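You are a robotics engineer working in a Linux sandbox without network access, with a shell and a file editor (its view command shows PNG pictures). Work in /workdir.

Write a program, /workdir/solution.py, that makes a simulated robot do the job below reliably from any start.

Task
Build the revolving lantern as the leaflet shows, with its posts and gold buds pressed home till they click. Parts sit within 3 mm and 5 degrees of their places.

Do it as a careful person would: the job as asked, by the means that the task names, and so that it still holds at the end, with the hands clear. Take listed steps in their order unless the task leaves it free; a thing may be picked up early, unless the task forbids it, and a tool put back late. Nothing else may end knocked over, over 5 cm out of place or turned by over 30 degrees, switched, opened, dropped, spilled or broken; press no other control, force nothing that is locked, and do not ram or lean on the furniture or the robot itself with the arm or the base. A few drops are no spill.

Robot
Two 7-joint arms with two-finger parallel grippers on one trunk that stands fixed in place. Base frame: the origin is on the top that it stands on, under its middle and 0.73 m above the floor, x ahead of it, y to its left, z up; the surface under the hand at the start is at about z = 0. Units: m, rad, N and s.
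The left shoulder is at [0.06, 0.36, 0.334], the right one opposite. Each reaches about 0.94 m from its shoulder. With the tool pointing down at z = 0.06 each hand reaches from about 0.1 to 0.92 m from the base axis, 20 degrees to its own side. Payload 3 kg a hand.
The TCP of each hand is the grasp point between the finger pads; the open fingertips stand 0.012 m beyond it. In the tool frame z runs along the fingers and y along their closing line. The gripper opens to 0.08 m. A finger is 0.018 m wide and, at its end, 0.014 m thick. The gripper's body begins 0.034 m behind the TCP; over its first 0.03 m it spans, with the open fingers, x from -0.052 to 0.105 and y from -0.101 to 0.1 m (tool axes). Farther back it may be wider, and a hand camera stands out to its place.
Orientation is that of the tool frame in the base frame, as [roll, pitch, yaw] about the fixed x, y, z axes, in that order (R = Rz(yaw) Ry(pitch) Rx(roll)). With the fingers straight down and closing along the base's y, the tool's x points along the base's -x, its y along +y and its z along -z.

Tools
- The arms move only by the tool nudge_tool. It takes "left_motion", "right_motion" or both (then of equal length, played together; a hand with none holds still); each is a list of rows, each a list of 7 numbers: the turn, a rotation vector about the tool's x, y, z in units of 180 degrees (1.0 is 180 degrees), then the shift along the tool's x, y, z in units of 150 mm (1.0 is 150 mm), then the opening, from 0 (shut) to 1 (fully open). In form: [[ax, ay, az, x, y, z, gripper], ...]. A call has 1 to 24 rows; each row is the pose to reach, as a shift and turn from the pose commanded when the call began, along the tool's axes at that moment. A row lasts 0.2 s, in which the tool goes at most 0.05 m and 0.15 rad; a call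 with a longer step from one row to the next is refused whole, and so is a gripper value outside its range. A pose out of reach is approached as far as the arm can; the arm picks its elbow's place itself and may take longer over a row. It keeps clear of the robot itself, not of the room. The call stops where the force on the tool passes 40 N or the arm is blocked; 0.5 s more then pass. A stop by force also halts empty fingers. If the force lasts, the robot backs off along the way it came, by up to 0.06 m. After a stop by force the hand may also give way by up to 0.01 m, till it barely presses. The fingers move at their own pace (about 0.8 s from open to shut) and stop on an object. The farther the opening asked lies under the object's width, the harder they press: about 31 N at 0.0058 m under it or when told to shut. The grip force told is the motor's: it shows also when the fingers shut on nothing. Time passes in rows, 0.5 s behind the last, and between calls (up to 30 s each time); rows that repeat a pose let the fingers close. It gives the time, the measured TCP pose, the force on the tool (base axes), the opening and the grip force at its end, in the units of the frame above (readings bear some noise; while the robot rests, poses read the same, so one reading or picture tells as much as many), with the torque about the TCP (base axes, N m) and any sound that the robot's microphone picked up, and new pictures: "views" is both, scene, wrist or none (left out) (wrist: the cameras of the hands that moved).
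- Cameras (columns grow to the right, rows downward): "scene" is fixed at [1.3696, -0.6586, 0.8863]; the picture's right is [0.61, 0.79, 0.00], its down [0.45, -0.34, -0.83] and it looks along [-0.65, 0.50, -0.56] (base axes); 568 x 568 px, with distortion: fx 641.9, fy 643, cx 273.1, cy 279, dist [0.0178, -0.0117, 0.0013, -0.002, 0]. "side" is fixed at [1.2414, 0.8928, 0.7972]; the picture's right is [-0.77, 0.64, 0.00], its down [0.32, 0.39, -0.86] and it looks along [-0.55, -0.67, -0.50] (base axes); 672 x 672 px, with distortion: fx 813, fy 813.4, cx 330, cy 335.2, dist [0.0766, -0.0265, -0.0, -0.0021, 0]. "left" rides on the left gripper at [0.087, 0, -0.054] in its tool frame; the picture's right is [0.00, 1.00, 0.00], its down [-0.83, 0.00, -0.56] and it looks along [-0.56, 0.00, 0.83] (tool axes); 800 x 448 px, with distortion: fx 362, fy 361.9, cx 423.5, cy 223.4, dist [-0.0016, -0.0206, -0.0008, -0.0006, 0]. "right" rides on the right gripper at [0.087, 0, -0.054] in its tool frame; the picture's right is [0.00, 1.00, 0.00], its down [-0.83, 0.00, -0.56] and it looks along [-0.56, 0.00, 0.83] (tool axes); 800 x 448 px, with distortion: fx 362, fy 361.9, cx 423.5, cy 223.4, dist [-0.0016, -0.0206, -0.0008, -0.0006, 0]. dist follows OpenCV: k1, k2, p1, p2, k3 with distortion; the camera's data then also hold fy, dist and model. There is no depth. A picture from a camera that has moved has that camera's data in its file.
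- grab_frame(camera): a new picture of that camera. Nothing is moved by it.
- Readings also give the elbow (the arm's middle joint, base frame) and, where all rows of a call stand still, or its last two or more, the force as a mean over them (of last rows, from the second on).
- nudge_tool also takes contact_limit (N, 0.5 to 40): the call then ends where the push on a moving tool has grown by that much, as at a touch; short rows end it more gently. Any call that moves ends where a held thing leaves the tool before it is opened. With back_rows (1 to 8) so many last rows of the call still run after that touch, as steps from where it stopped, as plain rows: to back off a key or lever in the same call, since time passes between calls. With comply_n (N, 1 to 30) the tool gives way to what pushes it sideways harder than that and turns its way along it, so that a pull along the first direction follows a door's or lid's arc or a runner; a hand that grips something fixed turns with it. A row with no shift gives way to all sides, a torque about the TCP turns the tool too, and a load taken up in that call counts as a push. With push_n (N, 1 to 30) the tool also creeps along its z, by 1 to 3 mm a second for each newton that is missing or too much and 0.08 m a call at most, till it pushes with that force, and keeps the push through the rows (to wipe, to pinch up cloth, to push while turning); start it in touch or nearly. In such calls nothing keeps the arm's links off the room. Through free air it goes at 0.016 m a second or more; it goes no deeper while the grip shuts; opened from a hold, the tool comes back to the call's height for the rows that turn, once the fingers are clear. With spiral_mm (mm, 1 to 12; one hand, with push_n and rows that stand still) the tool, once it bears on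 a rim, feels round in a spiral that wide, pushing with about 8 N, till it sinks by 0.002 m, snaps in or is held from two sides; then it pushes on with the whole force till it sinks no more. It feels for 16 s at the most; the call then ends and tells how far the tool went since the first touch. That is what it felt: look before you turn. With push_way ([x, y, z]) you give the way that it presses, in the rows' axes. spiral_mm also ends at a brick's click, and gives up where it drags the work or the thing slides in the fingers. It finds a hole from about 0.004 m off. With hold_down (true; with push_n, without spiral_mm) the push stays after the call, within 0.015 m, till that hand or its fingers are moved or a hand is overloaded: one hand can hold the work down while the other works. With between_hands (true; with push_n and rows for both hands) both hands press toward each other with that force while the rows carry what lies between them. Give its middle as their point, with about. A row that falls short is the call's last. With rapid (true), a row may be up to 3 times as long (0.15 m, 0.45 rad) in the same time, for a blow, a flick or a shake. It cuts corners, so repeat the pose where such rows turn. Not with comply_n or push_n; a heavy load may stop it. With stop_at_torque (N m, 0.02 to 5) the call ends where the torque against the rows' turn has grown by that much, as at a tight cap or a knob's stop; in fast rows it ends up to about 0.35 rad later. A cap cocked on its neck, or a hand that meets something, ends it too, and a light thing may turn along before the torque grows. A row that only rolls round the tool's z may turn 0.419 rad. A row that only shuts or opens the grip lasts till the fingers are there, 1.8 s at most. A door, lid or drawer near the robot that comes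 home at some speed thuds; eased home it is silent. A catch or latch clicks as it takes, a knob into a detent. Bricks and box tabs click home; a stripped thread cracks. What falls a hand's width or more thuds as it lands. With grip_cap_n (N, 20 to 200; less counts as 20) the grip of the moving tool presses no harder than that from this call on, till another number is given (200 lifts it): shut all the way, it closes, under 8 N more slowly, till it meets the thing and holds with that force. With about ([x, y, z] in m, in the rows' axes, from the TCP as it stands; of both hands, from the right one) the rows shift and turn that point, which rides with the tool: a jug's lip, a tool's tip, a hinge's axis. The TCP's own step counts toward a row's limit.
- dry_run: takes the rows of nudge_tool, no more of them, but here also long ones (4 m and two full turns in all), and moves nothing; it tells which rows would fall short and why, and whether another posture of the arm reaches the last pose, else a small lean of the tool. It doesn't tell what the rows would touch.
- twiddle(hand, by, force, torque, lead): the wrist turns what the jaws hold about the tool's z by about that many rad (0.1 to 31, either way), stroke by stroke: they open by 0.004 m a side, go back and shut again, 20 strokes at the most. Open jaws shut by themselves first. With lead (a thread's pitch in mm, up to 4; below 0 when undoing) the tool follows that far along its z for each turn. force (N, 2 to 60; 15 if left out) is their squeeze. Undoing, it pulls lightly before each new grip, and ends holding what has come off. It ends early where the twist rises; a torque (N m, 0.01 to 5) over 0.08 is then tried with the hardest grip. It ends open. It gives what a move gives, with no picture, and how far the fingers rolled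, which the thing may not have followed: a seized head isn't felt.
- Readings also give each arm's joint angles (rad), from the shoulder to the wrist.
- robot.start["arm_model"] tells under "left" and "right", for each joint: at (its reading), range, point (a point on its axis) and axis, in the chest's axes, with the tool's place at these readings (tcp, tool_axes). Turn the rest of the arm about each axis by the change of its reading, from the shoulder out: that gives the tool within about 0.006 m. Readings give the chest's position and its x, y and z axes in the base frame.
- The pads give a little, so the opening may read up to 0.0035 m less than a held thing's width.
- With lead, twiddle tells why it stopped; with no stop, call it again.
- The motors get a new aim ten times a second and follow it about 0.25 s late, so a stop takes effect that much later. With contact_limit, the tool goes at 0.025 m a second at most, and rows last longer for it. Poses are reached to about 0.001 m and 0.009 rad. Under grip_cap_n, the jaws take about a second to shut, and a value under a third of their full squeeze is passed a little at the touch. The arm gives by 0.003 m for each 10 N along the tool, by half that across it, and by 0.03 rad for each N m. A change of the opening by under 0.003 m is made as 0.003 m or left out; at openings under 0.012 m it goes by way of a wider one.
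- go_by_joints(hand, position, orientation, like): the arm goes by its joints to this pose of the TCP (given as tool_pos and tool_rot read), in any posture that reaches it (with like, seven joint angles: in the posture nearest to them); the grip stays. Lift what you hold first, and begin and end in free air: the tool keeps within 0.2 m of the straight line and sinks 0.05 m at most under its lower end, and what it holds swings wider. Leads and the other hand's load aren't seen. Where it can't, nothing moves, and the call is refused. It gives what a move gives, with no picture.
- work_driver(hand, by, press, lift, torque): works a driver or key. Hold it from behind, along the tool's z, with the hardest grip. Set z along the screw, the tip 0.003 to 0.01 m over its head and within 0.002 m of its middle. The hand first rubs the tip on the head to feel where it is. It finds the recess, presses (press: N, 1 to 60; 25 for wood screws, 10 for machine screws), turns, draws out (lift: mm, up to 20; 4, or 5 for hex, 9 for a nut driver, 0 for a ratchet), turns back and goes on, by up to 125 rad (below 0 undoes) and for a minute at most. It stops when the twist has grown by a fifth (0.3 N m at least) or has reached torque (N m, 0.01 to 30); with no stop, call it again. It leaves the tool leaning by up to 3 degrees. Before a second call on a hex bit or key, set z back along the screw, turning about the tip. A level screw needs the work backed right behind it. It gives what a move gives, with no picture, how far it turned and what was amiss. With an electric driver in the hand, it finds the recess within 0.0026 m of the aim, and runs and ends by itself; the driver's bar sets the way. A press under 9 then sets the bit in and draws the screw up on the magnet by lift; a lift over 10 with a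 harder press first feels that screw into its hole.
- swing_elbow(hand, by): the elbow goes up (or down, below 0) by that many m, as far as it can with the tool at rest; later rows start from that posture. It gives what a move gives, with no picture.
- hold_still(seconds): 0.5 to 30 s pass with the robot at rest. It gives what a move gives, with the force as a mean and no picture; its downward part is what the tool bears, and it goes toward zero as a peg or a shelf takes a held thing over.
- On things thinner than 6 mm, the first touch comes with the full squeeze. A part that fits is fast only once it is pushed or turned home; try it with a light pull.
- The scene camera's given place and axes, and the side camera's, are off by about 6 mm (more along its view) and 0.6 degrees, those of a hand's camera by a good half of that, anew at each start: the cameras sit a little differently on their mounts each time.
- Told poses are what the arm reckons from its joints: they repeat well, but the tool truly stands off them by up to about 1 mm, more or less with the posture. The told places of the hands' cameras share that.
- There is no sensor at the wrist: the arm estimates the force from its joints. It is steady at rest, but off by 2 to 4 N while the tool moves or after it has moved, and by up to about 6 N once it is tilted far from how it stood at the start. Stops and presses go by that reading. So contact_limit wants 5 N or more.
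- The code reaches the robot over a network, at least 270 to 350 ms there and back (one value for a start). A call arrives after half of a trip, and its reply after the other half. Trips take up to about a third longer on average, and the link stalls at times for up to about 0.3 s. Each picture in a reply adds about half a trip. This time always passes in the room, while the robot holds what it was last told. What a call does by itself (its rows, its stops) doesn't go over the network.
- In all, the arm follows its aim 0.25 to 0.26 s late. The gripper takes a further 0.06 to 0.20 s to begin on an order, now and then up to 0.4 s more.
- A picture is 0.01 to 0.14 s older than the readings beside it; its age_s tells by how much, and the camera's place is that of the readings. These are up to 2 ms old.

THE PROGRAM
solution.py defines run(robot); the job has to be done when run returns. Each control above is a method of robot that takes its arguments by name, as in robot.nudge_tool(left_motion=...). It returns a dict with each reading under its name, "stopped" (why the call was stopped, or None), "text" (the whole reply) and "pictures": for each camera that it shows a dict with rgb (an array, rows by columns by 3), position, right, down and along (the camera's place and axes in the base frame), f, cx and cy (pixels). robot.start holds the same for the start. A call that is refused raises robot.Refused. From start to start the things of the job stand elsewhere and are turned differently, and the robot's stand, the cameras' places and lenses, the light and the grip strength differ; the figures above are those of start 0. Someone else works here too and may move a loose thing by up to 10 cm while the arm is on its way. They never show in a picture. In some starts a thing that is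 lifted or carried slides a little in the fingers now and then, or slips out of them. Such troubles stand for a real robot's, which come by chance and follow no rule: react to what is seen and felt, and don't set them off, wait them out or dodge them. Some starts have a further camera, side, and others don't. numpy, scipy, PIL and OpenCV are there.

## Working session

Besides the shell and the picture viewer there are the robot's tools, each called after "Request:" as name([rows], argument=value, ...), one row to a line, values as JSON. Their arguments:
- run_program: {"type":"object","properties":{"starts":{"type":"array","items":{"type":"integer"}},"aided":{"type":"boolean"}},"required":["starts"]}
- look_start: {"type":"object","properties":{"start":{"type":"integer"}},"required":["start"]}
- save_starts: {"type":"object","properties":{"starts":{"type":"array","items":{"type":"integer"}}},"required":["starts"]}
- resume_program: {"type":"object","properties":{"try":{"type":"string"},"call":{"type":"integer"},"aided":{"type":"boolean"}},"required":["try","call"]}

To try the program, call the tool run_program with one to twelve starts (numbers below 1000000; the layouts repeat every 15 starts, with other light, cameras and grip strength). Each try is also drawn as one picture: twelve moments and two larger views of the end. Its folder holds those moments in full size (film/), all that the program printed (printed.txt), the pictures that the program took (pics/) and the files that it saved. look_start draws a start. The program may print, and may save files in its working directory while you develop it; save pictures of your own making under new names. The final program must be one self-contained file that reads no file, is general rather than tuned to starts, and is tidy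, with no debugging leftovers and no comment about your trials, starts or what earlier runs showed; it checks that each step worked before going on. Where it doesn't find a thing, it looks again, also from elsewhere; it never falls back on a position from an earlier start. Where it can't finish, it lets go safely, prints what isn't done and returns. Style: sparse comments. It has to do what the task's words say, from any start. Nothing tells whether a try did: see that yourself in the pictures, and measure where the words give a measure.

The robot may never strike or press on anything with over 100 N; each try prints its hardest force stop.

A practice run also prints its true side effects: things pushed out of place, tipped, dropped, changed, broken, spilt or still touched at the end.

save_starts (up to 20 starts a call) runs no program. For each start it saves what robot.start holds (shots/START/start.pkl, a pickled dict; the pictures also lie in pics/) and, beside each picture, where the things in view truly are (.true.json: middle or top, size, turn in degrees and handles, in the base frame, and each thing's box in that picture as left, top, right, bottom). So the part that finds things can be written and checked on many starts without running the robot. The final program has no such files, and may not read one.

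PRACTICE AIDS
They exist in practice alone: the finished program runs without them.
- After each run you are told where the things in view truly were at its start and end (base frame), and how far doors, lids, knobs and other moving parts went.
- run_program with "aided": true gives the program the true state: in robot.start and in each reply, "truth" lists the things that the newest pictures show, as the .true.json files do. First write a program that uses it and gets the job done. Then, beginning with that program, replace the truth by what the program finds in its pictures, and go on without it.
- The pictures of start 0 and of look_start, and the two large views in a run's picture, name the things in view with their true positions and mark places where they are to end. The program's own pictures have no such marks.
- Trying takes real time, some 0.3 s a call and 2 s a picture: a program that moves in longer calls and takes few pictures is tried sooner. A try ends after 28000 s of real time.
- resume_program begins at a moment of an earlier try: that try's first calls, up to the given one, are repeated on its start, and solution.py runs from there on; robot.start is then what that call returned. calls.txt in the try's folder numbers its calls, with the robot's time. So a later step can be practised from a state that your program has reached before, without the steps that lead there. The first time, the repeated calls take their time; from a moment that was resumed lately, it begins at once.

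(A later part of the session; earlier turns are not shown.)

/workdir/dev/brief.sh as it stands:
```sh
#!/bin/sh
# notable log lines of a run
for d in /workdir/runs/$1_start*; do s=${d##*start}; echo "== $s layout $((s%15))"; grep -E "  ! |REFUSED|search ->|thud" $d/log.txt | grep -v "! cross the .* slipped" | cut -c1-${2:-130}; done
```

Request:
run_program(starts=[1116,1117,1118,1119,1120,1121,1122,1123,1124,1125,1128,1129], aided=true)

```text
start 1116: the program ran to its end; ended at 2249 s after 1079 calls; force stops 4, the hardest at 43 N; side effects: none; picture: runs/030_start1116/film.png
truly, at the start (base frame, m): pivot lamp middle [0.569, 0.247, 0.068], turned -76.0 degrees; fish drum middle [0.418, 0.312, 0.065], turned -87.0 degrees; yellow screen middle [0.41, -0.267, 0.086], turned -180.0 degrees; yellow screen middle [0.41, -0.157, 0.086], turned -180.0 degrees; pink screen middle [0.41, -0.212, 0.086], turned -180.0 degrees; pink screen middle [0.41, -0.102, 0.086], turned -180.0 degrees; lantern top frame middle [0.425, 0.466, 0.029], turned -97.0 degrees; lantern post middle [0.55, -0.27, 0.102], turned 90.0 degrees; lantern post middle [0.55, -0.215, 0.102], turned 90.0 degrees; lantern post middle [0.55, -0.16, 0.102], turned 90.0 degrees; lantern post middle [0.55, -0.105, 0.102], turned 90.0 degrees; gold bud middle [0.335, 0.198, 0.024], turned 0.0 degrees; gold bud middle [0.593, 0.291, 0.023], turned -139.0 degrees; gold bud middle [0.515, 0.305, 0.023], turned 159.0 degrees; gold bud middle [0.518, 0.238, 0.023], turned 129.0 degrees; lantern base middle [0.475, 0.105, 0.03], turned 90.0 degrees
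truly, at the end (base frame, m): pivot lamp middle [0.477, 0.106, 0.096], turned -66.0 degrees; fish drum middle [0.477, 0.105, 0.123], turned -100.0 degrees; yellow screen middle [0.545, 0.109, 0.11], turned -88.0 degrees; yellow screen middle [0.409, 0.104, 0.11], turned -88.0 degrees; pink screen middle [0.474, 0.174, 0.11], turned -178.0 degrees; pink screen middle [0.48, 0.038, 0.11], turned -178.0 degrees; lantern top frame middle [0.477, 0.107, 0.199], turned -88.0 degrees; lantern post middle [0.411, 0.036, 0.114], turned 92.0 degrees; lantern post middle [0.543, 0.176, 0.114], turned 92.0 degrees; lantern post middle [0.547, 0.041, 0.114], turned 92.0 degrees; lantern post middle [0.407, 0.172, 0.114], turned -178.0 degrees; gold bud middle [0.411, 0.036, 0.206], turned -12.0 degrees; gold bud middle [0.543, 0.176, 0.206], turned 93.0 degrees; gold bud middle [0.407, 0.172, 0.206], turned 76.0 degrees; gold bud middle [0.547, 0.041, 0.206], turned -66.0 degrees; lime middle [0.42, -0.58, 0.111], turned 100.0 degrees
Trying again: the bud does not go in.
Trying again: the bud does not go in.
Trying again: the bud does not go in.
Trying again: the bud does not go in.
Trying again: the bud does not go in.
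The lantern is built.

start 1117: the program ran to its end; ended at 1062 s after 500 calls; force stops 0; side effects: none; picture: runs/030_start1117/film.png
truly, at the start (base frame, m): pivot lamp middle [0.615, -0.076, 0.068], turned 143.0 degrees; fish drum middle [0.407, 0.104, 0.065], turned -1.0 degrees; yellow screen middle [0.41, -0.417, 0.086], turned -180.0 degrees; yellow screen middle [0.41, -0.307, 0.086], turned -180.0 degrees; pink screen middle [0.41, -0.362, 0.086], turned -180.0 degrees; pink screen middle [0.41, -0.252, 0.086], turned -180.0 degrees; lantern top frame middle [0.427, 0.317, 0.029], turned 163.0 degrees; lantern post middle [0.55, -0.42, 0.102], turned 90.0 degrees; lantern post middle [0.55, -0.365, 0.102], turned 90.0 degrees; lantern post middle [0.55, -0.31, 0.102], turned 90.0 degrees; lantern post middle [0.55, -0.255, 0.102], turned 90.0 degrees; gold bud middle [0.6, 0.148, 0.023], turned -89.0 degrees; gold bud middle [0.6, 0.05, 0.023], turned 170.0 degrees; gold bud middle [0.466, 0.179, 0.023], turned 64.0 degrees; gold bud middle [0.688, 0.215, 0.011], turned 118.0 degrees; lantern base middle [0.475, -0.045, 0.03], turned 90.0 degrees
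truly, at the end (base frame, m): pivot lamp middle [0.475, -0.045, 0.096], turned 68.0 degrees; fish drum middle [0.474, -0.045, 0.123], turned 29.0 degrees; yellow screen middle [0.542, -0.046, 0.11], turned -90.0 degrees; yellow screen middle [0.406, -0.046, 0.11], turned -90.0 degrees; pink screen middle [0.474, 0.022, 0.11], turned -180.0 degrees; pink screen middle [0.475, -0.114, 0.11], turned -180.0 degrees; lantern top frame middle [0.474, -0.046, 0.199], turned 180.0 degrees; lantern post middle [0.406, -0.114, 0.114], turned 180.0 degrees; lantern post middle [0.542, -0.113, 0.114], turned 90.0 degrees; lantern post middle [0.542, 0.023, 0.114], turned 90.0 degrees; lantern post middle [0.406, 0.022, 0.114], turned 90.0 degrees; gold bud middle [0.542, 0.023, 0.206], turned 44.0 degrees; gold bud middle [0.542, -0.113, 0.206], turned -49.0 degrees; gold bud middle [0.406, 0.022, 0.206], turned 74.0 degrees; gold bud middle [0.406, -0.114, 0.206], turned 165.0 degrees; lime middle [0.42, -0.73, 0.111], turned 100.0 degrees
Trying again: the bud is not where it was.
The lantern is built.

start 1118: the program ran to its end; ended at 816 s after 334 calls; force stops 0; side effects: none; picture: runs/030_start1118/film.png
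truly, at the start (base frame, m): pivot lamp middle [0.617, -0.206, 0.068], turned 68.0 degrees; fish drum middle [0.653, 0.204, 0.062], turned 163.0 degrees; yellow screen middle [0.41, -0.417, 0.086], turned -180.0 degrees; yellow screen middle [0.41, -0.307, 0.086], turned -180.0 degrees; pink screen middle [0.41, -0.362, 0.086], turned -180.0 degrees; pink screen middle [0.41, -0.252, 0.086], turned -180.0 degrees; lantern top frame middle [0.436, 0.321, 0.029], turned -97.0 degrees; lantern post middle [0.55, -0.42, 0.102], turned 90.0 degrees; lantern post middle [0.55, -0.365, 0.102], turned 90.0 degrees; lantern post middle [0.55, -0.31, 0.102], turned 90.0 degrees; lantern post middle [0.55, -0.255, 0.102], turned 90.0 degrees; gold bud middle [0.499, 0.118, 0.023], turned -120.0 degrees; gold bud middle [0.658, 0.009, 0.01], turned 5.0 degrees; gold bud middle [0.446, 0.129, 0.023], turned 85.0 degrees; gold bud middle [0.342, 0.141, 0.023], turned -23.0 degrees; lantern base middle [0.475, -0.045, 0.03], turned 90.0 degrees
truly, at the end (base frame, m): pivot lamp middle [0.617, -0.206, 0.068], turned 68.0 degrees; fish drum middle [0.653, 0.204, 0.062], turned 163.0 degrees; yellow screen middle [0.41, -0.417, 0.086], turned -180.0 degrees; yellow screen middle [0.41, -0.307, 0.086], turned -180.0 degrees; pink screen middle [0.41, -0.362, 0.086], turned -180.0 degrees; pink screen middle [0.41, -0.252, 0.086], turned -180.0 degrees; lantern top frame middle [0.436, 0.321, 0.029], turned -97.0 degrees; lantern post middle [0.508, -0.275, 0.02], turned 0.0 degrees; lantern post middle [0.543, -0.112, 0.114], turned 90.0 degrees; lantern post middle [0.542, 0.024, 0.114], turned 90.0 degrees; lantern post middle [0.406, 0.023, 0.114], turned 90.0 degrees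; gold bud middle [0.531, 0.155, 0.023], turned 135.0 degrees; gold bud middle [0.582, 0.325, 0.027], turned 88.0 degrees; gold bud middle [0.45, 0.155, 0.023], turned -135.0 degrees; gold bud middle [0.35, 0.115, 0.023], turned 90.0 degrees; lime middle [0.42, -0.73, 0.111], turned 100.0 degrees
Trying again: the bud has slipped out.
Trying again: the bud is not where it was.
Trying again: the bud has slipped out.
Trying again: the post has slipped.
Trying again: the post has slipped out.
Trying again: the post is out of reach.
Trying again: the post is out of reach.
Trying again: the post is out of reach.
Trying again: the post is out of reach.
Trying again: the post is out of reach.
Trying again: the post is out of reach.
Stopped: the post could not be placed. Not placed: 1 x post, 1 x lamp, 1 x drum, 2 x yellow screen, 2 x pink screen, 1 x top frame, 4 x bud

start 1119: the program ran to its end; ended at 1017 s after 459 calls; force stops 0; side effects: none; picture: runs/030_start1119/film.png
truly, at the start (base frame, m): pivot lamp middle [0.602, -0.182, 0.068], turned 73.0 degrees; fish drum middle [0.439, 0.277, 0.065], turned 84.0 degrees; yellow screen middle [0.41, -0.267, 0.086], turned -180.0 degrees; yellow screen middle [0.41, -0.157, 0.086], turned -180.0 degrees; pink screen middle [0.41, -0.212, 0.086], turned -180.0 degrees; pink screen middle [0.41, -0.102, 0.086], turned -180.0 degrees; lantern top frame middle [0.42, 0.435, 0.029], turned 90.0 degrees; lantern post middle [0.55, -0.27, 0.102], turned 90.0 degrees; lantern post middle [0.55, -0.215, 0.102], turned 90.0 degrees; lantern post middle [0.55, -0.16, 0.102], turned 90.0 degrees; lantern post middle [0.55, -0.105, 0.102], turned 90.0 degrees; gold bud middle [0.651, -0.068, 0.011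], turned 104.0 degrees; gold bud middle [0.59, 0.103, 0.023], turned 140.0 degrees; gold bud middle [0.63, 0.467, 0.023], turned 1.0 degrees; gold bud middle [0.62, 0.316, 0.023], turned -109.0 degrees; lantern base middle [0.475, 0.105, 0.03], turned 90.0 degrees
truly, at the end (base frame, m): pivot lamp middle [0.475, 0.105, 0.096], turned 111.0 degrees; fish drum middle [0.475, 0.105, 0.123], turned 70.0 degrees; yellow screen middle [0.542, 0.105, 0.11], turned -90.0 degrees; yellow screen middle [0.407, 0.104, 0.11], turned -90.0 degrees; pink screen middle [0.475, 0.172, 0.11], turned -180.0 degrees; pink screen middle [0.475, 0.037, 0.11], turned -180.0 degrees; lantern top frame middle [0.475, 0.104, 0.199], turned 90.0 degrees; lantern post middle [0.407, 0.036, 0.114], turned 90.0 degrees; lantern post middle [0.543, 0.037, 0.114], turned 91.0 degrees; lantern post middle [0.542, 0.173, 0.114], turned 90.0 degrees; lantern post middle [0.406, 0.172, 0.114], turned 90.0 degrees; gold bud middle [0.543, 0.037, 0.206], turned -91.0 degrees; gold bud middle [0.406, 0.172, 0.206], turned 107.0 degrees; gold bud middle [0.542, 0.173, 0.206], turned 59.0 degrees; gold bud middle [0.407, 0.036, 0.206], turned -106.0 degrees; lime middle [0.42, -0.58, 0.111], turned 100.0 degrees
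The lantern is built.

start 1120: the program ran to its end; ended at 1069 s after 501 calls; force stops 0; side effects: none; picture: runs/030_start1120/film.png
truly, at the start (base frame, m): pivot lamp middle [0.588, -0.109, 0.068], turned 178.0 degrees; fish drum middle [0.4, 0.225, 0.065], turned 90.0 degrees; yellow screen middle [0.41, -0.317, 0.086], turned -180.0 degrees; yellow screen middle [0.41, -0.207, 0.086], turned -180.0 degrees; pink screen middle [0.41, -0.262, 0.086], turned -180.0 degrees; pink screen middle [0.41, -0.152, 0.086], turned -180.0 degrees; lantern top frame middle [0.462, 0.469, 0.029], turned 126.0 degrees; lantern post middle [0.55, -0.32, 0.102], turned 90.0 degrees; lantern post middle [0.55, -0.265, 0.102], turned 90.0 degrees; lantern post middle [0.55, -0.21, 0.102], turned 90.0 degrees; lantern post middle [0.55, -0.155, 0.102], turned 90.0 degrees; gold bud middle [0.466, 0.31, 0.023], turned -150.0 degrees; gold bud middle [0.5, 0.194, 0.023], turned -113.0 degrees; gold bud middle [0.673, 0.135, 0.01], turned -134.0 degrees; gold bud middle [0.504, 0.262, 0.023], turned -1.0 degrees; lantern base middle [0.475, 0.055, 0.03], turned 90.0 degrees
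truly, at the end (base frame, m): pivot lamp middle [0.475, 0.055, 0.096], turned -158.0 degrees; fish drum middle [0.474, 0.055, 0.123], turned 45.0 degrees; yellow screen middle [0.542, 0.055, 0.11], turned 90.0 degrees; yellow screen middle [0.407, 0.054, 0.11], turned -90.0 degrees; pink screen middle [0.475, 0.122, 0.11], turned 180.0 degrees; pink screen middle [0.475, -0.014, 0.11], turned -180.0 degrees; lantern top frame middle [0.474, 0.053, 0.199], turned -180.0 degrees; lantern post middle [0.406, -0.014, 0.114], turned 90.0 degrees; lantern post middle [0.542, -0.014, 0.114], turned 90.0 degrees; lantern post middle [0.542, 0.122, 0.114], turned 90.0 degrees; lantern post middle [0.406, 0.122, 0.114], turned -180.0 degrees; gold bud middle [0.406, -0.014, 0.206], turned 16.0 degrees; gold bud middle [0.542, 0.122, 0.206], turned 58.0 degrees; gold bud middle [0.542, -0.014, 0.206], turned 92.0 degrees; gold bud middle [0.406, 0.122, 0.206], turned 107.0 degrees; lime middle [0.42, -0.63, 0.111], turned 100.0 degrees
Trying again: the bud has slipped out.
The lantern is built.

start 1121: the program ran to its end; ended at 1103 s after 506 calls; force stops 0; side effects: none; picture: runs/030_start1121/film.png
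truly, at the start (base frame, m): pivot lamp middle [0.355, -0.006, 0.068], turned -6.0 degrees; fish drum middle [0.383, 0.23, 0.065], turned -179.0 degrees; yellow screen middle [0.41, -0.317, 0.086], turned -180.0 degrees; yellow screen middle [0.41, -0.207, 0.086], turned -180.0 degrees; pink screen middle [0.41, -0.262, 0.086], turned -180.0 degrees; pink screen middle [0.41, -0.152, 0.086], turned -180.0 degrees; lantern top frame middle [0.42, 0.385, 0.029], turned 90.0 degrees; lantern post middle [0.55, -0.32, 0.102], turned 90.0 degrees; lantern post middle [0.55, -0.265, 0.102], turned 90.0 degrees; lantern post middle [0.55, -0.21, 0.102], turned 90.0 degrees; lantern post middle [0.55, -0.155, 0.102], turned 90.0 degrees; gold bud middle [0.651, 0.386, 0.011], turned -109.0 degrees; gold bud middle [0.62, 0.304, 0.023], turned 179.0 degrees; gold bud middle [0.605, 0.017, 0.023], turned 47.0 degrees; gold bud middle [0.475, 0.264, 0.023], turned -180.0 degrees; lantern base middle [0.475, 0.055, 0.03], turned 90.0 degrees
truly, at the end (base frame, m): pivot lamp middle [0.475, 0.055, 0.096], turned -29.0 degrees; fish drum middle [0.475, 0.056, 0.123], turned 133.0 degrees; yellow screen middle [0.543, 0.056, 0.11], turned -90.0 degrees; yellow screen middle [0.407, 0.055, 0.11], turned 90.0 degrees; pink screen middle [0.475, 0.123, 0.11], turned -180.0 degrees; pink screen middle [0.475, -0.012, 0.11], turned -180.0 degrees; lantern top frame middle [0.475, 0.055, 0.199], turned 91.0 degrees; lantern post middle [0.407, -0.013, 0.114], turned 90.0 degrees; lantern post middle [0.543, -0.013, 0.114], turned 91.0 degrees; lantern post middle [0.543, 0.123, 0.114], turned 91.0 degrees; lantern post middle [0.407, 0.123, 0.114], turned -180.0 degrees;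 gold bud middle [0.407, -0.013, 0.206], turned -164.0 degrees; gold bud middle [0.543, -0.013, 0.206], turned -120.0 degrees; gold bud middle [0.543, 0.123, 0.206], turned 105.0 degrees; gold bud middle [0.407, 0.123, 0.206], turned 106.0 degrees; lime middle [0.42, -0.63, 0.111], turned 100.0 degrees
Trying again: the yellow screen has slipped out.
Trying again: there is no room round the bud.
The lantern is built.

start 1122: the program ran to its end; ended at 1093 s after 497 calls; force stops 0; side effects: none; picture: runs/030_start1122/film.png
truly, at the start (base frame, m): pivot lamp middle [0.6, -0.076, 0.068], turned 122.0 degrees; fish drum middle [0.438, 0.225, 0.065], turned 134.0 degrees; yellow screen middle [0.41, -0.317, 0.086], turned -180.0 degrees; yellow screen middle [0.41, -0.207, 0.086], turned -180.0 degrees; pink screen middle [0.41, -0.262, 0.086], turned -180.0 degrees; pink screen middle [0.41, -0.152, 0.086], turned -180.0 degrees; lantern top frame middle [0.457, 0.431, 0.029], turned 107.0 degrees; lantern post middle [0.55, -0.32, 0.102], turned 90.0 degrees; lantern post middle [0.55, -0.265, 0.102], turned 90.0 degrees; lantern post middle [0.55, -0.21, 0.102], turned 90.0 degrees; lantern post middle [0.55, -0.155, 0.102], turned 90.0 degrees; gold bud middle [0.611, 0.416, 0.023], turned 156.0 degrees; gold bud middle [0.605, 0.281, 0.023], turned -141.0 degrees; gold bud middle [0.611, -0.004, 0.023], turned 81.0 degrees; gold bud middle [0.682, 0.157, 0.011], turned -9.0 degrees; lantern base middle [0.475, 0.055, 0.03], turned 90.0 degrees
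truly, at the end (base frame, m): pivot lamp middle [0.475, 0.056, 0.096], turned 112.0 degrees; fish drum middle [0.475, 0.056, 0.123], turned 104.0 degrees; yellow screen middle [0.543, 0.055, 0.11], turned 89.0 degrees; yellow screen middle [0.407, 0.055, 0.11], turned -91.0 degrees; pink screen middle [0.476, 0.123, 0.11], turned 179.0 degrees; pink screen middle [0.475, -0.013, 0.11], turned 180.0 degrees; lantern top frame middle [0.475, 0.055, 0.199], turned 90.0 degrees; lantern post middle [0.406, -0.012, 0.114], turned 90.0 degrees; lantern post middle [0.542, -0.013, 0.114], turned 90.0 degrees; lantern post middle [0.543, 0.123, 0.114], turned 90.0 degrees; lantern post middle [0.408, 0.124, 0.114], turned 179.0 degrees; gold bud middle [0.406, -0.012, 0.206], turned -16.0 degrees; gold bud middle [0.542, -0.013, 0.206], turned -121.0 degrees; gold bud middle [0.407, 0.124, 0.206], turned 74.0 degrees; gold bud middle [0.543, 0.123, 0.206], turned -90.0 degrees; lime middle [0.42, -0.63, 0.111], turned 100.0 degrees
Trying again: the bud has slipped out.
The lantern is built.

start 1123: the program ran to its end; ended at 725 s after 299 calls; force stops 0; side effects: none; picture: runs/030_start1123/film.png
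truly, at the start (base frame, m): pivot lamp middle [0.6, -0.12, 0.068], turned -48.0 degrees; fish drum middle [0.434, 0.216, 0.065], turned 89.0 degrees; yellow screen middle [0.41, -0.317, 0.086], turned -180.0 degrees; yellow screen middle [0.41, -0.207, 0.086], turned -180.0 degrees; pink screen middle [0.41, -0.262, 0.086], turned -180.0 degrees; pink screen middle [0.41, -0.152, 0.086], turned -180.0 degrees; lantern top frame middle [0.601, 0.397, 0.029], turned -176.0 degrees; lantern post middle [0.55, -0.32, 0.102], turned 90.0 degrees; lantern post middle [0.55, -0.265, 0.102], turned 90.0 degrees; lantern post middle [0.55, -0.21, 0.102], turned 90.0 degrees; lantern post middle [0.55, -0.155, 0.102], turned 90.0 degrees; gold bud middle [0.446, 0.353, 0.023], turned -39.0 degrees; gold bud middle [0.614, -0.049, 0.023], turned -2.0 degrees; gold bud middle [0.622, 0.21, 0.023], turned 21.0 degrees; gold bud middle [0.294, 0.304, 0.011], turned -82.0 degrees; lantern base middle [0.475, 0.055, 0.03], turned 90.0 degrees
truly, at the end (base frame, m): pivot lamp middle [0.6, -0.12, 0.068], turned -48.0 degrees; fish drum middle [0.434, 0.216, 0.065], turned 89.0 degrees; yellow screen middle [0.41, -0.317, 0.086], turned -180.0 degrees; yellow screen middle [0.41, -0.207, 0.086], turned -180.0 degrees; pink screen middle [0.41, -0.262, 0.086], turned -180.0 degrees; pink screen middle [0.41, -0.152, 0.086], turned -180.0 degrees; lantern top frame middle [0.601, 0.397, 0.029], turned -176.0 degrees; lantern post middle [0.543, -0.013, 0.114], turned 90.0 degrees; lantern post middle [0.543, 0.123, 0.114], turned 91.0 degrees; lantern post middle [0.407, 0.123, 0.114], turned 90.0 degrees; lantern post middle [0.332, 0.172, 0.027], turned -158.0 degrees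; gold bud middle [0.446, 0.353, 0.023], turned -39.0 degrees; gold bud middle [0.431, 0.456, 0.023], turned 180.0 degrees; gold bud middle [0.551, 0.256, 0.023], turned 44.0 degrees; gold bud middle [0.477, 0.417, 0.023], turned 61.0 degrees; lime middle [0.42, -0.63, 0.111], turned 100.0 degrees
Trying again: the post has slipped out.
Trying again: the post is out of reach.
Trying again: the post is out of reach.
Trying again: the post is out of reach.
Trying again: the post is out of reach.
Trying again: the post is out of reach.
Trying again: the post is out of reach.
Trying again: the post is out of reach.
Trying again: the post is out of reach.
Stopped: the post could not be placed. Not placed: 1 x post, 1 x lamp, 1 x drum, 2 x yellow screen, 2 x pink screen, 1 x top frame, 4 x bud

start 1124: the program ran to its end; ended at 1022 s after 479 calls; force stops 0; side effects: none; picture: runs/030_start1124/film.png
truly, at the start (base frame, m): pivot lamp middle [0.611, -0.361, 0.068], turned 33.0 degrees; fish drum middle [0.433, 0.109, 0.065], turned -9.0 degrees; yellow screen middle [0.41, -0.417, 0.086], turned -180.0 degrees; yellow screen middle [0.41, -0.307, 0.086], turned -180.0 degrees; pink screen middle [0.41, -0.362, 0.086], turned -180.0 degrees; pink screen middle [0.41, -0.252, 0.086], turned -180.0 degrees; lantern top frame middle [0.465, 0.311, 0.029], turned -95.0 degrees; lantern post middle [0.55, -0.42, 0.102], turned 90.0 degrees; lantern post middle [0.55, -0.365, 0.102], turned 90.0 degrees; lantern post middle [0.55, -0.31, 0.102], turned 90.0 degrees; lantern post middle [0.55, -0.255, 0.102], turned 90.0 degrees; gold bud middle [0.651, 0.18, 0.011], turned -92.0 degrees; gold bud middle [0.659, 0.03, 0.015], turned -13.0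 degrees; gold bud middle [0.59, 0.278, 0.023], turned -155.0 degrees; gold bud middle [0.625, 0.108, 0.023], turned 129.0 degrees; lantern base middle [0.475, -0.045, 0.03], turned 90.0 degrees
truly, at the end (base frame, m): pivot lamp middle [0.474, -0.046, 0.096], turned 71.0 degrees; fish drum middle [0.474, -0.047, 0.123], turned -23.0 degrees; yellow screen middle [0.542, -0.045, 0.11], turned -90.0 degrees; yellow screen middle [0.406, -0.046, 0.11], turned 91.0 degrees; pink screen middle [0.474, 0.022, 0.11], turned -180.0 degrees; pink screen middle [0.475, -0.113, 0.11], turned -179.0 degrees; lantern top frame middle [0.474, -0.046, 0.199], turned -89.0 degrees; lantern post middle [0.407, -0.114, 0.114], turned -179.0 degrees; lantern post middle [0.543, -0.113, 0.114], turned 91.0 degrees; lantern post middle [0.542, 0.023, 0.114], turned 91.0 degrees; lantern post middle [0.406, 0.022, 0.114], turned 91.0 degrees; gold bud middle [0.407, -0.114, 0.206], turned 107.0 degrees; gold bud middle [0.406, 0.022, 0.206], turned -14.0 degrees; gold bud middle [0.542, 0.023, 0.206], turned 39.0 degrees; gold bud middle [0.543, -0.113, 0.206], turned -105.0 degrees; lime middle [0.42, -0.73, 0.111], turned 100.0 degrees
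Trying again: the bud was not caught.
The lantern is built.

start 1125: the program ran to its end; ended at 1286 s after 582 calls; force stops 0; side effects: none; picture: runs/030_start1125/film.png
truly, at the start (base frame, m): pivot lamp middle [0.437, -0.207, 0.068], turned 63.0 degrees; fish drum middle [0.659, 0.014, 0.061], turned 60.0 degrees; yellow screen middle [0.41, -0.417, 0.086], turned -180.0 degrees; yellow screen middle [0.41, -0.307, 0.086], turned -180.0 degrees; pink screen middle [0.41, -0.362, 0.086], turned -180.0 degrees; pink screen middle [0.41, -0.252, 0.086], turned -180.0 degrees; lantern top frame middle [0.517, 0.361, 0.029], turned -104.0 degrees; lantern post middle [0.55, -0.42, 0.102], turned 90.0 degrees; lantern post middle [0.55, -0.365, 0.102], turned 90.0 degrees; lantern post middle [0.55, -0.31, 0.102], turned 90.0 degrees; lantern post middle [0.55, -0.255, 0.102], turned 90.0 degrees; gold bud middle [0.472, 0.082, 0.023], turned -91.0 degrees; gold bud middle [0.51, 0.152, 0.023], turned -105.0 degrees; gold bud middle [0.425, 0.111, 0.023], turned 107.0 degrees; gold bud middle [0.651, 0.223, 0.011], turned -154.0 degrees; lantern base middle [0.475, -0.045, 0.03], turned 90.0 degrees
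truly, at the end (base frame, m): pivot lamp middle [0.477, -0.043, 0.096], turned 70.0 degrees; fish drum middle [0.478, -0.043, 0.123], turned -45.0 degrees; yellow screen middle [0.546, -0.047, 0.11], turned -92.0 degrees; yellow screen middle [0.409, -0.042, 0.11], turned -92.0 degrees; pink screen middle [0.48, 0.024, 0.11], turned 178.0 degrees; pink screen middle [0.476, -0.112, 0.11], turned 178.0 degrees; lantern top frame middle [0.478, -0.044, 0.199], turned -92.0 degrees; lantern post middle [0.407, -0.11, 0.114], turned 88.0 degrees; lantern post middle [0.543, -0.114, 0.114], turned 88.0 degrees; lantern post middle [0.547, 0.022, 0.114], turned 89.0 degrees; lantern post middle [0.411, 0.026, 0.114], turned 88.0 degrees; gold bud middle [0.407, -0.11, 0.206], turned -109.0 degrees; gold bud middle [0.547, 0.022, 0.206], turned 90.0 degrees; gold bud middle [0.411, 0.026, 0.206], turned 73.0 degrees; gold bud middle [0.543, -0.114, 0.206], turned -91.0 degrees; lime middle [0.42, -0.73, 0.111], turned 100.0 degrees
Trying again: the bud has slipped out.
The lantern is built.

start 1128: the program ran to its end; ended at 1107 s after 502 calls; force stops 0; side effects: none; picture: runs/030_start1128/film.png
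truly, at the start (base frame, m): pivot lamp middle [0.402, -0.47, 0.018], turned -2.0 degrees; fish drum middle [0.416, 0.218, 0.065], turned 85.0 degrees; yellow screen middle [0.41, -0.317, 0.086], turned -180.0 degrees; yellow screen middle [0.41, -0.207, 0.086], turned -180.0 degrees; pink screen middle [0.41, -0.262, 0.086], turned -180.0 degrees; pink screen middle [0.41, -0.152, 0.086], turned -180.0 degrees; lantern top frame middle [0.42, 0.385, 0.029], turned 90.0 degrees; lantern post middle [0.55, -0.32, 0.102], turned 90.0 degrees; lantern post middle [0.55, -0.265, 0.102], turned 90.0 degrees; lantern post middle [0.55, -0.21, 0.102], turned 90.0 degrees; lantern post middle [0.55, -0.155, 0.102], turned 90.0 degrees; gold bud middle [0.597, 0.105, 0.023], turned 169.0 degrees; gold bud middle [0.603, 0.339, 0.023], turned -110.0 degrees; gold bud middle [0.592, 0.264, 0.023], turned -50.0 degrees; gold bud middle [0.549, 0.223, 0.023], turned -64.0 degrees; lantern base middle [0.475, 0.055, 0.03], turned 90.0 degrees
truly, at the end (base frame, m): pivot lamp middle [0.475, 0.056, 0.096], turned -158.0 degrees; fish drum middle [0.475, 0.056, 0.123], turned 76.0 degrees; yellow screen middle [0.543, 0.055, 0.11], turned 90.0 degrees; yellow screen middle [0.407, 0.055, 0.11], turned -90.0 degrees; pink screen middle [0.475, 0.123, 0.11], turned 180.0 degrees; pink screen middle [0.475, -0.013, 0.11], turned 180.0 degrees; lantern top frame middle [0.475, 0.055, 0.199], turned 89.0 degrees; lantern post middle [0.407, -0.013, 0.114], turned 90.0 degrees; lantern post middle [0.543, -0.013, 0.114], turned 90.0 degrees; lantern post middle [0.543, 0.123, 0.114], turned 90.0 degrees; lantern post middle [0.407, 0.123, 0.114], turned 89.0 degrees; gold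 bud middle [0.407, -0.013, 0.206], turned -72.0 degrees; gold bud middle [0.543, -0.013, 0.206], turned -121.0 degrees; gold bud middle [0.543, 0.123, 0.206], turned 59.0 degrees; gold bud middle [0.407, 0.123, 0.206], turned 73.0 degrees; lime middle [0.42, -0.63, 0.111], turned 100.0 degrees
The lantern is built.

start 1129: the program ran to its end; ended at 1278 s after 563 calls; force stops 0; side effects: none; picture: runs/030_start1129/film.png
truly, at the start (base frame, m): pivot lamp middle [0.505, -0.575, 0.012], turned 179.0 degrees; fish drum middle [0.583, 0.112, 0.065], turned -71.0 degrees; yellow screen middle [0.41, -0.417, 0.086], turned -180.0 degrees; yellow screen middle [0.41, -0.307, 0.086], turned -180.0 degrees; pink screen middle [0.41, -0.362, 0.086], turned -180.0 degrees; pink screen middle [0.41, -0.252, 0.086], turned -180.0 degrees; lantern top frame middle [0.42, 0.285, 0.029], turned 90.0 degrees; lantern post middle [0.55, -0.42, 0.102], turned 90.0 degrees; lantern post middle [0.55, -0.365, 0.102], turned 90.0 degrees; lantern post middle [0.55, -0.31, 0.102], turned 90.0 degrees; lantern post middle [0.55, -0.255, 0.102], turned 90.0 degrees; gold bud middle [0.649, -0.083, 0.011], turned 41.0 degrees; gold bud middle [0.478, 0.067, 0.023], turned -161.0 degrees; gold bud middle [0.586, 0.224, 0.023], turned -4.0 degrees; gold bud middle [0.42, 0.143, 0.023], turned -55.0 degrees; lantern base middle [0.475, -0.045, 0.03], turned 90.0 degrees
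truly, at the end (base frame, m): pivot lamp middle [0.473, -0.048, 0.096], turned 69.0 degrees; fish drum middle [0.474, -0.048, 0.123], turned -80.0 degrees; yellow screen middle [0.542, -0.046, 0.11], turned -89.0 degrees; yellow screen middle [0.405, -0.048, 0.11], turned 91.0 degrees; pink screen middle [0.471, 0.022, 0.11], turned -179.0 degrees; pink screen middle [0.475, -0.115, 0.11], turned -179.0 degrees; lantern top frame middle [0.473, -0.047, 0.199], turned 1.0 degrees; lantern post middle [0.407, -0.116, 0.114], turned -179.0 degrees; lantern post middle [0.543, -0.113, 0.114], turned 91.0 degrees; lantern post middle [0.54, 0.023, 0.114], turned 91.0 degrees; lantern post middle [0.404, 0.02, 0.114], turned 91.0 degrees; gold bud middle [0.543, -0.113, 0.206], turned 111.0 degrees; gold bud middle [0.407, -0.116, 0.206], turned 107.0 degrees; gold bud middle [0.54, 0.023, 0.206], turned 62.0 degrees; gold bud middle [0.404, 0.02, 0.206], turned 108.0 degrees; lime middle [0.42, -0.73, 0.111], turned 100.0 degrees
Trying again: the top frame has slipped out.
The lantern is built.
```

```bash
cd /workdir; dev/brief.sh 030 120 | head -90
```

```text
== 1116 layout 6
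 496 1102.5 162.1   ! insert the bud does not go in
 590 1291.4 184.3   ! insert the bud does not go in
 717 1539.5 215.7   ! insert the bud does not go in
 915 1920.6 254.7   ! insert the bud does not go in
1024 2125.4 273.2   ! insert the bud does not go in
== 1117 layout 7
  51  117.7  42.2   ! track_part the bud is not where it was
  51  117.7  42.2   ! shift the bud is not where it was
  63  143.2  44.1   search -> [0]
== 1118 layout 8
  74  184.9  51.1   ! shift the bud has slipped out
  87  212.3  54.1   search -> [0]
  94  235.8  63.6   ! track_part the bud is not where it was
  94  235.8  63.6   ! shift the bud is not where it was
 108  265.1  65.8   search -> [0]
 121  296.9  71.9       go_by_joints left lim None pos [588.5 318.4 167.6] F [ 1.  -2.1  1. ] open 0.0 stopped (left han
 121  296.9  71.9   ! shift the bud has slipped out
 133  321.4  74.6   search -> [0]
 248  586.7 125.0   ! insert the post has slipped
 265  619.4 125.9   ! insert the post has slipped out
 277  642.6 132.5   search -> [0]
 288  674.0 140.2   search -> [0]
 299  705.7 148.0   search -> [0]
 310  737.3 155.6   search -> [0]
 321  768.8 163.4   search -> [0]
 332  800.5 171.2   search -> [0]
== 1119 layout 9
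== 1120 layout 10
 107  258.7  88.1   ! cross the left arm has no clear way
 416  898.6 140.5       nudge_tool left lim None pos [586.4 376.4 263.3] F [ 1.9 -1.4 -1.5] open 0.0 stopped in row 6 (l
 416  898.6 140.5   ! shift the bud has slipped out
 428  922.7 142.3   search -> [0]
== 1121 layout 11
 237  516.7 100.9   ! insert the yellow screen has slipped out
 251  545.4 109.2   search -> [0]
 383  848.6 134.2   ! insert there is no room round the bud
== 1122 layout 12
 448  987.2 136.6       nudge_tool left lim None pos [610.7 414.3 227.8] F [ 1.  -1.2  0.3] open 0.0 stopped in row 5 (l
 448  987.2 136.6   ! insert the bud has slipped out
 460 1012.2 138.8   search -> [0]
== 1123 layout 13
 114  294.8  97.8   ! insert the post has slipped out
 128  325.3 104.3   search -> [0]
 220  503.8 120.0   search -> [0]
 233  539.6 128.1   search -> [0]
 246  574.1 136.5   search -> [0]
 259  609.2 144.9   search -> [0]
 272  643.8 153.1   search -> [0]
 285  678.6 160.9   search -> [0]
 298  713.0 169.3   search -> [0]
== 1124 layout 14
 364  775.5 111.6   ! insert the bud was not caught
 376  799.3 113.8   search -> [0]
 405  862.2 121.9   ! cross the right arm has no clear way
 405  862.2 122.0   ! cross the right arm has no clear way
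 405  862.2 122.0   ! cross the right arm has no clear way
 405  862.2 122.1   ! cross the right arm has no clear way
== 1125 layout 0
  74  178.3  56.6   ! shift the bud has slipped out
  87  204.6  59.2   search -> [0]
 528 1158.5 166.2   ! cross the left arm has no clear way
 528 1158.5 167.2   ! cross the left arm has no clear way
== 1128 layout 3
  45  109.6  46.1   ! cross the right arm has no clear way
== 1129 layout 4
 382  864.8 130.4       nudge_tool right lim None pos [420.7 284.3 220.8] F [ 1.3  1.6 -0.3] open 0.0 stopped in row 5 (
 382  864.8 130.4   ! insert the top frame has slipped out
 396  897.6 139.8   search -> [0]
 398  913.9 140.2   ! cross the right arm has no clear way
 398  913.9 140.3   ! cross the right arm has no clear way
 398  913.9 140.3   ! cross the right arm has no clear way
 398  913.9 140.4   ! cross the right arm has no clear way
```

```bash
cd /workdir; grep -n "insert bud\|shift bud" runs/030_start1116/log.txt | cut -c1-150; n=$(grep -n "does not go in" runs/030_start1116/log.txt | head -1 | cut -d: -f1); m=$(head -$n runs/030_start1116/log.txt | grep -n "insert bud" | tail -1 | cut -d: -f1); sed -n "$m,$((m+34))p" runs/030_start1116/log.txt | cut -c1-175
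```

```text
5:  46   84.6  40.0 shift bud left cost 12.6 pick([520.4 235.6  32.1] y170 l0) place([574.1 385.4  32.1] y-139 l0)
11:  64  150.4  55.9 shift bud left cost 13.2 pick([344.  198.6  27.3] y-180 l15) place([583.2 479.3  27.3] y42 l15)
17:  84  206.4  71.2 shift bud left cost 14.0 pick([598.9 295.8  29.7] y20 l15) place([606.2 330.4  29.7] y117 l15)
200: 368  844.5 125.2 insert bud left cost 6.5 pick([514.1 304.3  29.1] y-111 l0) place([406.3 178.4 203.3] y90 l90)
216: 395  902.8 131.4 insert bud left cost 5.4 pick([570.7 384.3  27.7] y-90 l6) place([544.6 176.3 204.2] y75 l90)
304: 504 1123.1 163.1 insert bud left cost 6.2 pick([577.3 390.8  27.7] y86 l6) place([544.3 178.4 203.5] y-119 l90)
382: 598 1315.1 185.4 insert bud left cost 6.5 pick([576.7 389.6  27.7] y-91 l5) place([545.2 178.3 204.1] y31 l90)
487: 725 1559.8 216.7 insert bud left cost 7.9 pick([609.3 324.9  29.1] y-135 l0) place([544.  185.3 203.2] y77 l90)
500: 749 1607.9 220.4 insert bud left cost 6.9 pick([576.4 396.9  27.7] y-97 l10) place([547.5  40.5 204.2] y-89 l75)
544: 809 1725.3 231.4 insert bud left cost 5.5 pick([588.6 484.2  27.8] y-135 l6) place([410.8  37.  204.7] y-104 l90)
639: 923 1942.7 255.1 insert bud left cost 7.7 pick([592.7 490.3  27.8] y-148 l6) place([410.7  34.8 205.2] y-103 l90)
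732:1032 2147.4 276.9 shift bud left cost 7.8 pick([595.9 491.1  27.8] y27 l6) place([474.2 177.2 203.8] y-87 l90)
739:1053 2194.8 278.2 insert bud left cost 5.7 pick([474.5 173.2 205. ] y-90 l0) place([412.3  36.8 206.7] y-177 l0)
 395  902.8 131.4 insert bud left cost 5.4 pick([570.7 384.3  27.7] y-90 l6) place([544.6 176.3 204.2] y75 l90)
 401  916.3 131.6   track_part -> share 0.40 moved [ 7.2  6.7 -0.1] 5.7deg ERR [-0.1  2.9  2.4] tilt 84.4/110.0
 403  919.7 131.7   track_part -> share 0.36 moved [-0.2 -0.4 -0. ] 1.9deg ERR [-0.3  2.4  2.4] tilt 84.4/110.0
 405  923.8 131.7       nudge_tool left lim 8 pos [577.1 390.3  27.4] F [-1.8 -0.2 -0.1] open 0.0343  []
 408  928.7 131.8   track_load -> slip [ 0.1  0.2 -0.9] [-0.  -0.1 -0. ] open 20.7 ERR [0.7 3.2 3.1] tilt 84.5/111.0 foot [101.4 273.2  43.7]
 413  939.1 133.3   track_lantern -> share 0.42 moved [-0.4  0.1 -0.6] 0.2deg ERR [ 0.2 -0.1  9.2] tilt 0.1/0.0 yaw 0.29
 413  939.1 133.3   track_load -> slip [-0.6 -0.1 -1. ] [ 0.  -0.1  0. ] open 20.7 ERR [0.7 4.7 1.3] tilt 0.3/26.0 foot [ 68.6  69.6 183.2]
 414  942.6 133.4       nudge_tool left lim 10 pos [543.7 174.8 223.8] F [1.4 1.6 2.2] open 0.0207  []
 415  943.7 134.7   track_lantern -> share 0.41 moved [ 0.  -0.2  0.1] 0.0deg ERR [ 0.3 -0.3  9.3] tilt 0.1/0.0 yaw 0.32
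 415  943.7 134.8   track_load -> slip [-0.4 -0.1 -1.1] [ 0.  -0.1  0. ] open 20.7 ERR [1.2 3.9 1.4] tilt 0.3/26.0 foot [ 68.1  67.9 171.2]
 416  948.4 134.8       nudge_tool left lim 7 pos [543.7 174.  209.1] F [1.  0.9 3.3] open 0.0207 stopped in row 10 (left hand): the force on the tool changed by as much as wa
 417  950.7 134.8       nudge_tool left lim 36 pos [543.3 174.  206.8] F [ 0.3  0.3 34.4] open 0.0204  []
 419  954.4 134.8       nudge_tool left lim 36 pos [543.3 174.7 204.8] F [2.2 2.3 4.4] open 0.0204 stopped in row 7 (left hand): the force on the tool changed by as much as wa
 422  958.5 136.1   track_lantern -> share 0.42 moved [0.1 0.5 0. ] 0.2deg ERR [-0.6 -0.8  9.3] tilt 0.1/0.0 yaw 0.53
 422  958.5 136.2   track_load -> slip [ 1.1  0.  -0. ] [-0.  0.  0.] open 20.4 ERR [-0.1  3.  -1.6] tilt 1.1/27.0 foot [ 67.1  65.  182.2]
 423  961.8 136.2       nudge_tool left lim 10 pos [544.8 177.1 222.2] F [1.  1.6 3.8] open 0.0204  []
 424  962.9 137.7   track_lantern -> share 0.41 moved [ 0.1  0.1 -0.1] 0.0deg ERR [-0.6 -0.7  9.2] tilt 0.1/0.0 yaw 0.51
 424  962.9 137.7   track_load -> slip [0.1 0.  0.3] [-0. -0.  0.] open 20.4 ERR [ 0.6  2.4 -1.8] tilt 0.2/28.0 foot [ 68.5  67.4 170.1]
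 426  967.3 137.8       nudge_tool left lim 10 pos [543.9 177.8 223.4] F [1.5 0.8 4.3] open 0.0204  []
 427  968.4 139.2   track_lantern -> share 0.41 moved [-0.1 -0.1  0.1] 0.0deg ERR [-0.7 -0.8  9.3] tilt 0.1/0.0 yaw 0.53
 427  968.4 139.3   track_load -> slip [-0.1 -0.   0.4] [ 0.  -0.1  0. ] open 20.4 ERR [ 0.6  3.  -1.9] tilt 0.2/28.0 foot [ 67.6  68.1 170.9]
 428  972.7 139.3       nudge_tool left lim 7 pos [544.8 177.2 214.3] F [2.3 0.1 3. ] open 0.0204 stopped in row 8 (left hand): the force on the tool changed by as much as was
 430  975.2 140.6   track_lantern -> share 0.41 moved [ 0.   0.  -0.1] 0.0deg ERR [-0.6 -0.8  9.2] tilt 0.1/0.0 yaw 0.52
 430  975.2 140.7   track_load -> slip [ 0.9 -0.  -0.1] [0. 0. 0.] open 20.4 ERR [-0.1  3.8 -1.8] tilt 0.2/28.0 foot [ 67.8  68.8 182.2]
 431  978.4 140.7       nudge_tool left lim 10 pos [544.1 177.  222.5] F [2.9 0.2 4.8] open 0.0204  []
 432  979.5 142.0   track_lantern -> share 0.41 moved [-0.1  0.1  0. ] 0.1deg ERR [-0.7 -0.7  9.2] tilt 0.1/0.0 yaw 0.59
 432  979.5 142.1   track_load -> slip [0.4 0.  0.1] [ 0. -0. -0.] open 20.4 ERR [ 0.2  2.9 -2.1] tilt 0.2/28.0 foot [ 68.2  67.8 170.9]
 434  983.8 142.1       nudge_tool left lim 10 pos [545.2 176.7 222.7] F [3.2 0.3 3.9] open 0.0204  []
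 435  986.1 142.1       nudge_tool left lim 7 pos [545.4 176.8 213.9] F [0.9 1.8 4.4] open 0.0204 stopped in row 7 (left hand): the force on the tool changed by as much as was
 437  988.7 143.4   track_lantern -> share 0.42 moved [-0.  -0.1  0.1] 0.0deg ERR [-0.7 -0.8  9.3] tilt 0.1/0.0 yaw 0.59
 437  988.7 143.4   track_load -> slip [ 1.  -0.1 -0.3] [0. 0. 0.] open 20.4 ERR [ 0.2  3.7 -1.3] tilt 0.3/28.0 foot [ 69.1  67.6 181.6]
 438  991.9 143.5       nudge_tool left lim 10 pos [544.5 177.2 222.1] F [4.1 2.2 2.3] open 0.0204  []
 439  993.0 144.7   track_lantern -> share 0.39 moved [ 0.2 -0.2  0. ] 0.1deg ERR [-0.5 -1.   9.3] tilt 0.1/0.0 yaw 0.52
 439  993.0 144.8   track_load -> slip [ 0.  -0.   0.3] [ 0.  -0.1  0. ] open 20.4 ERR [ 0.2  2.4 -2. ] tilt 0.2/28.0 foot [ 67.9  67.6 169.9]
 441  997.2 144.8       nudge_tool left lim 10 pos [543.6 177.4 223.4] F [3.2 0.8 3.9] open 0.0204  []
```

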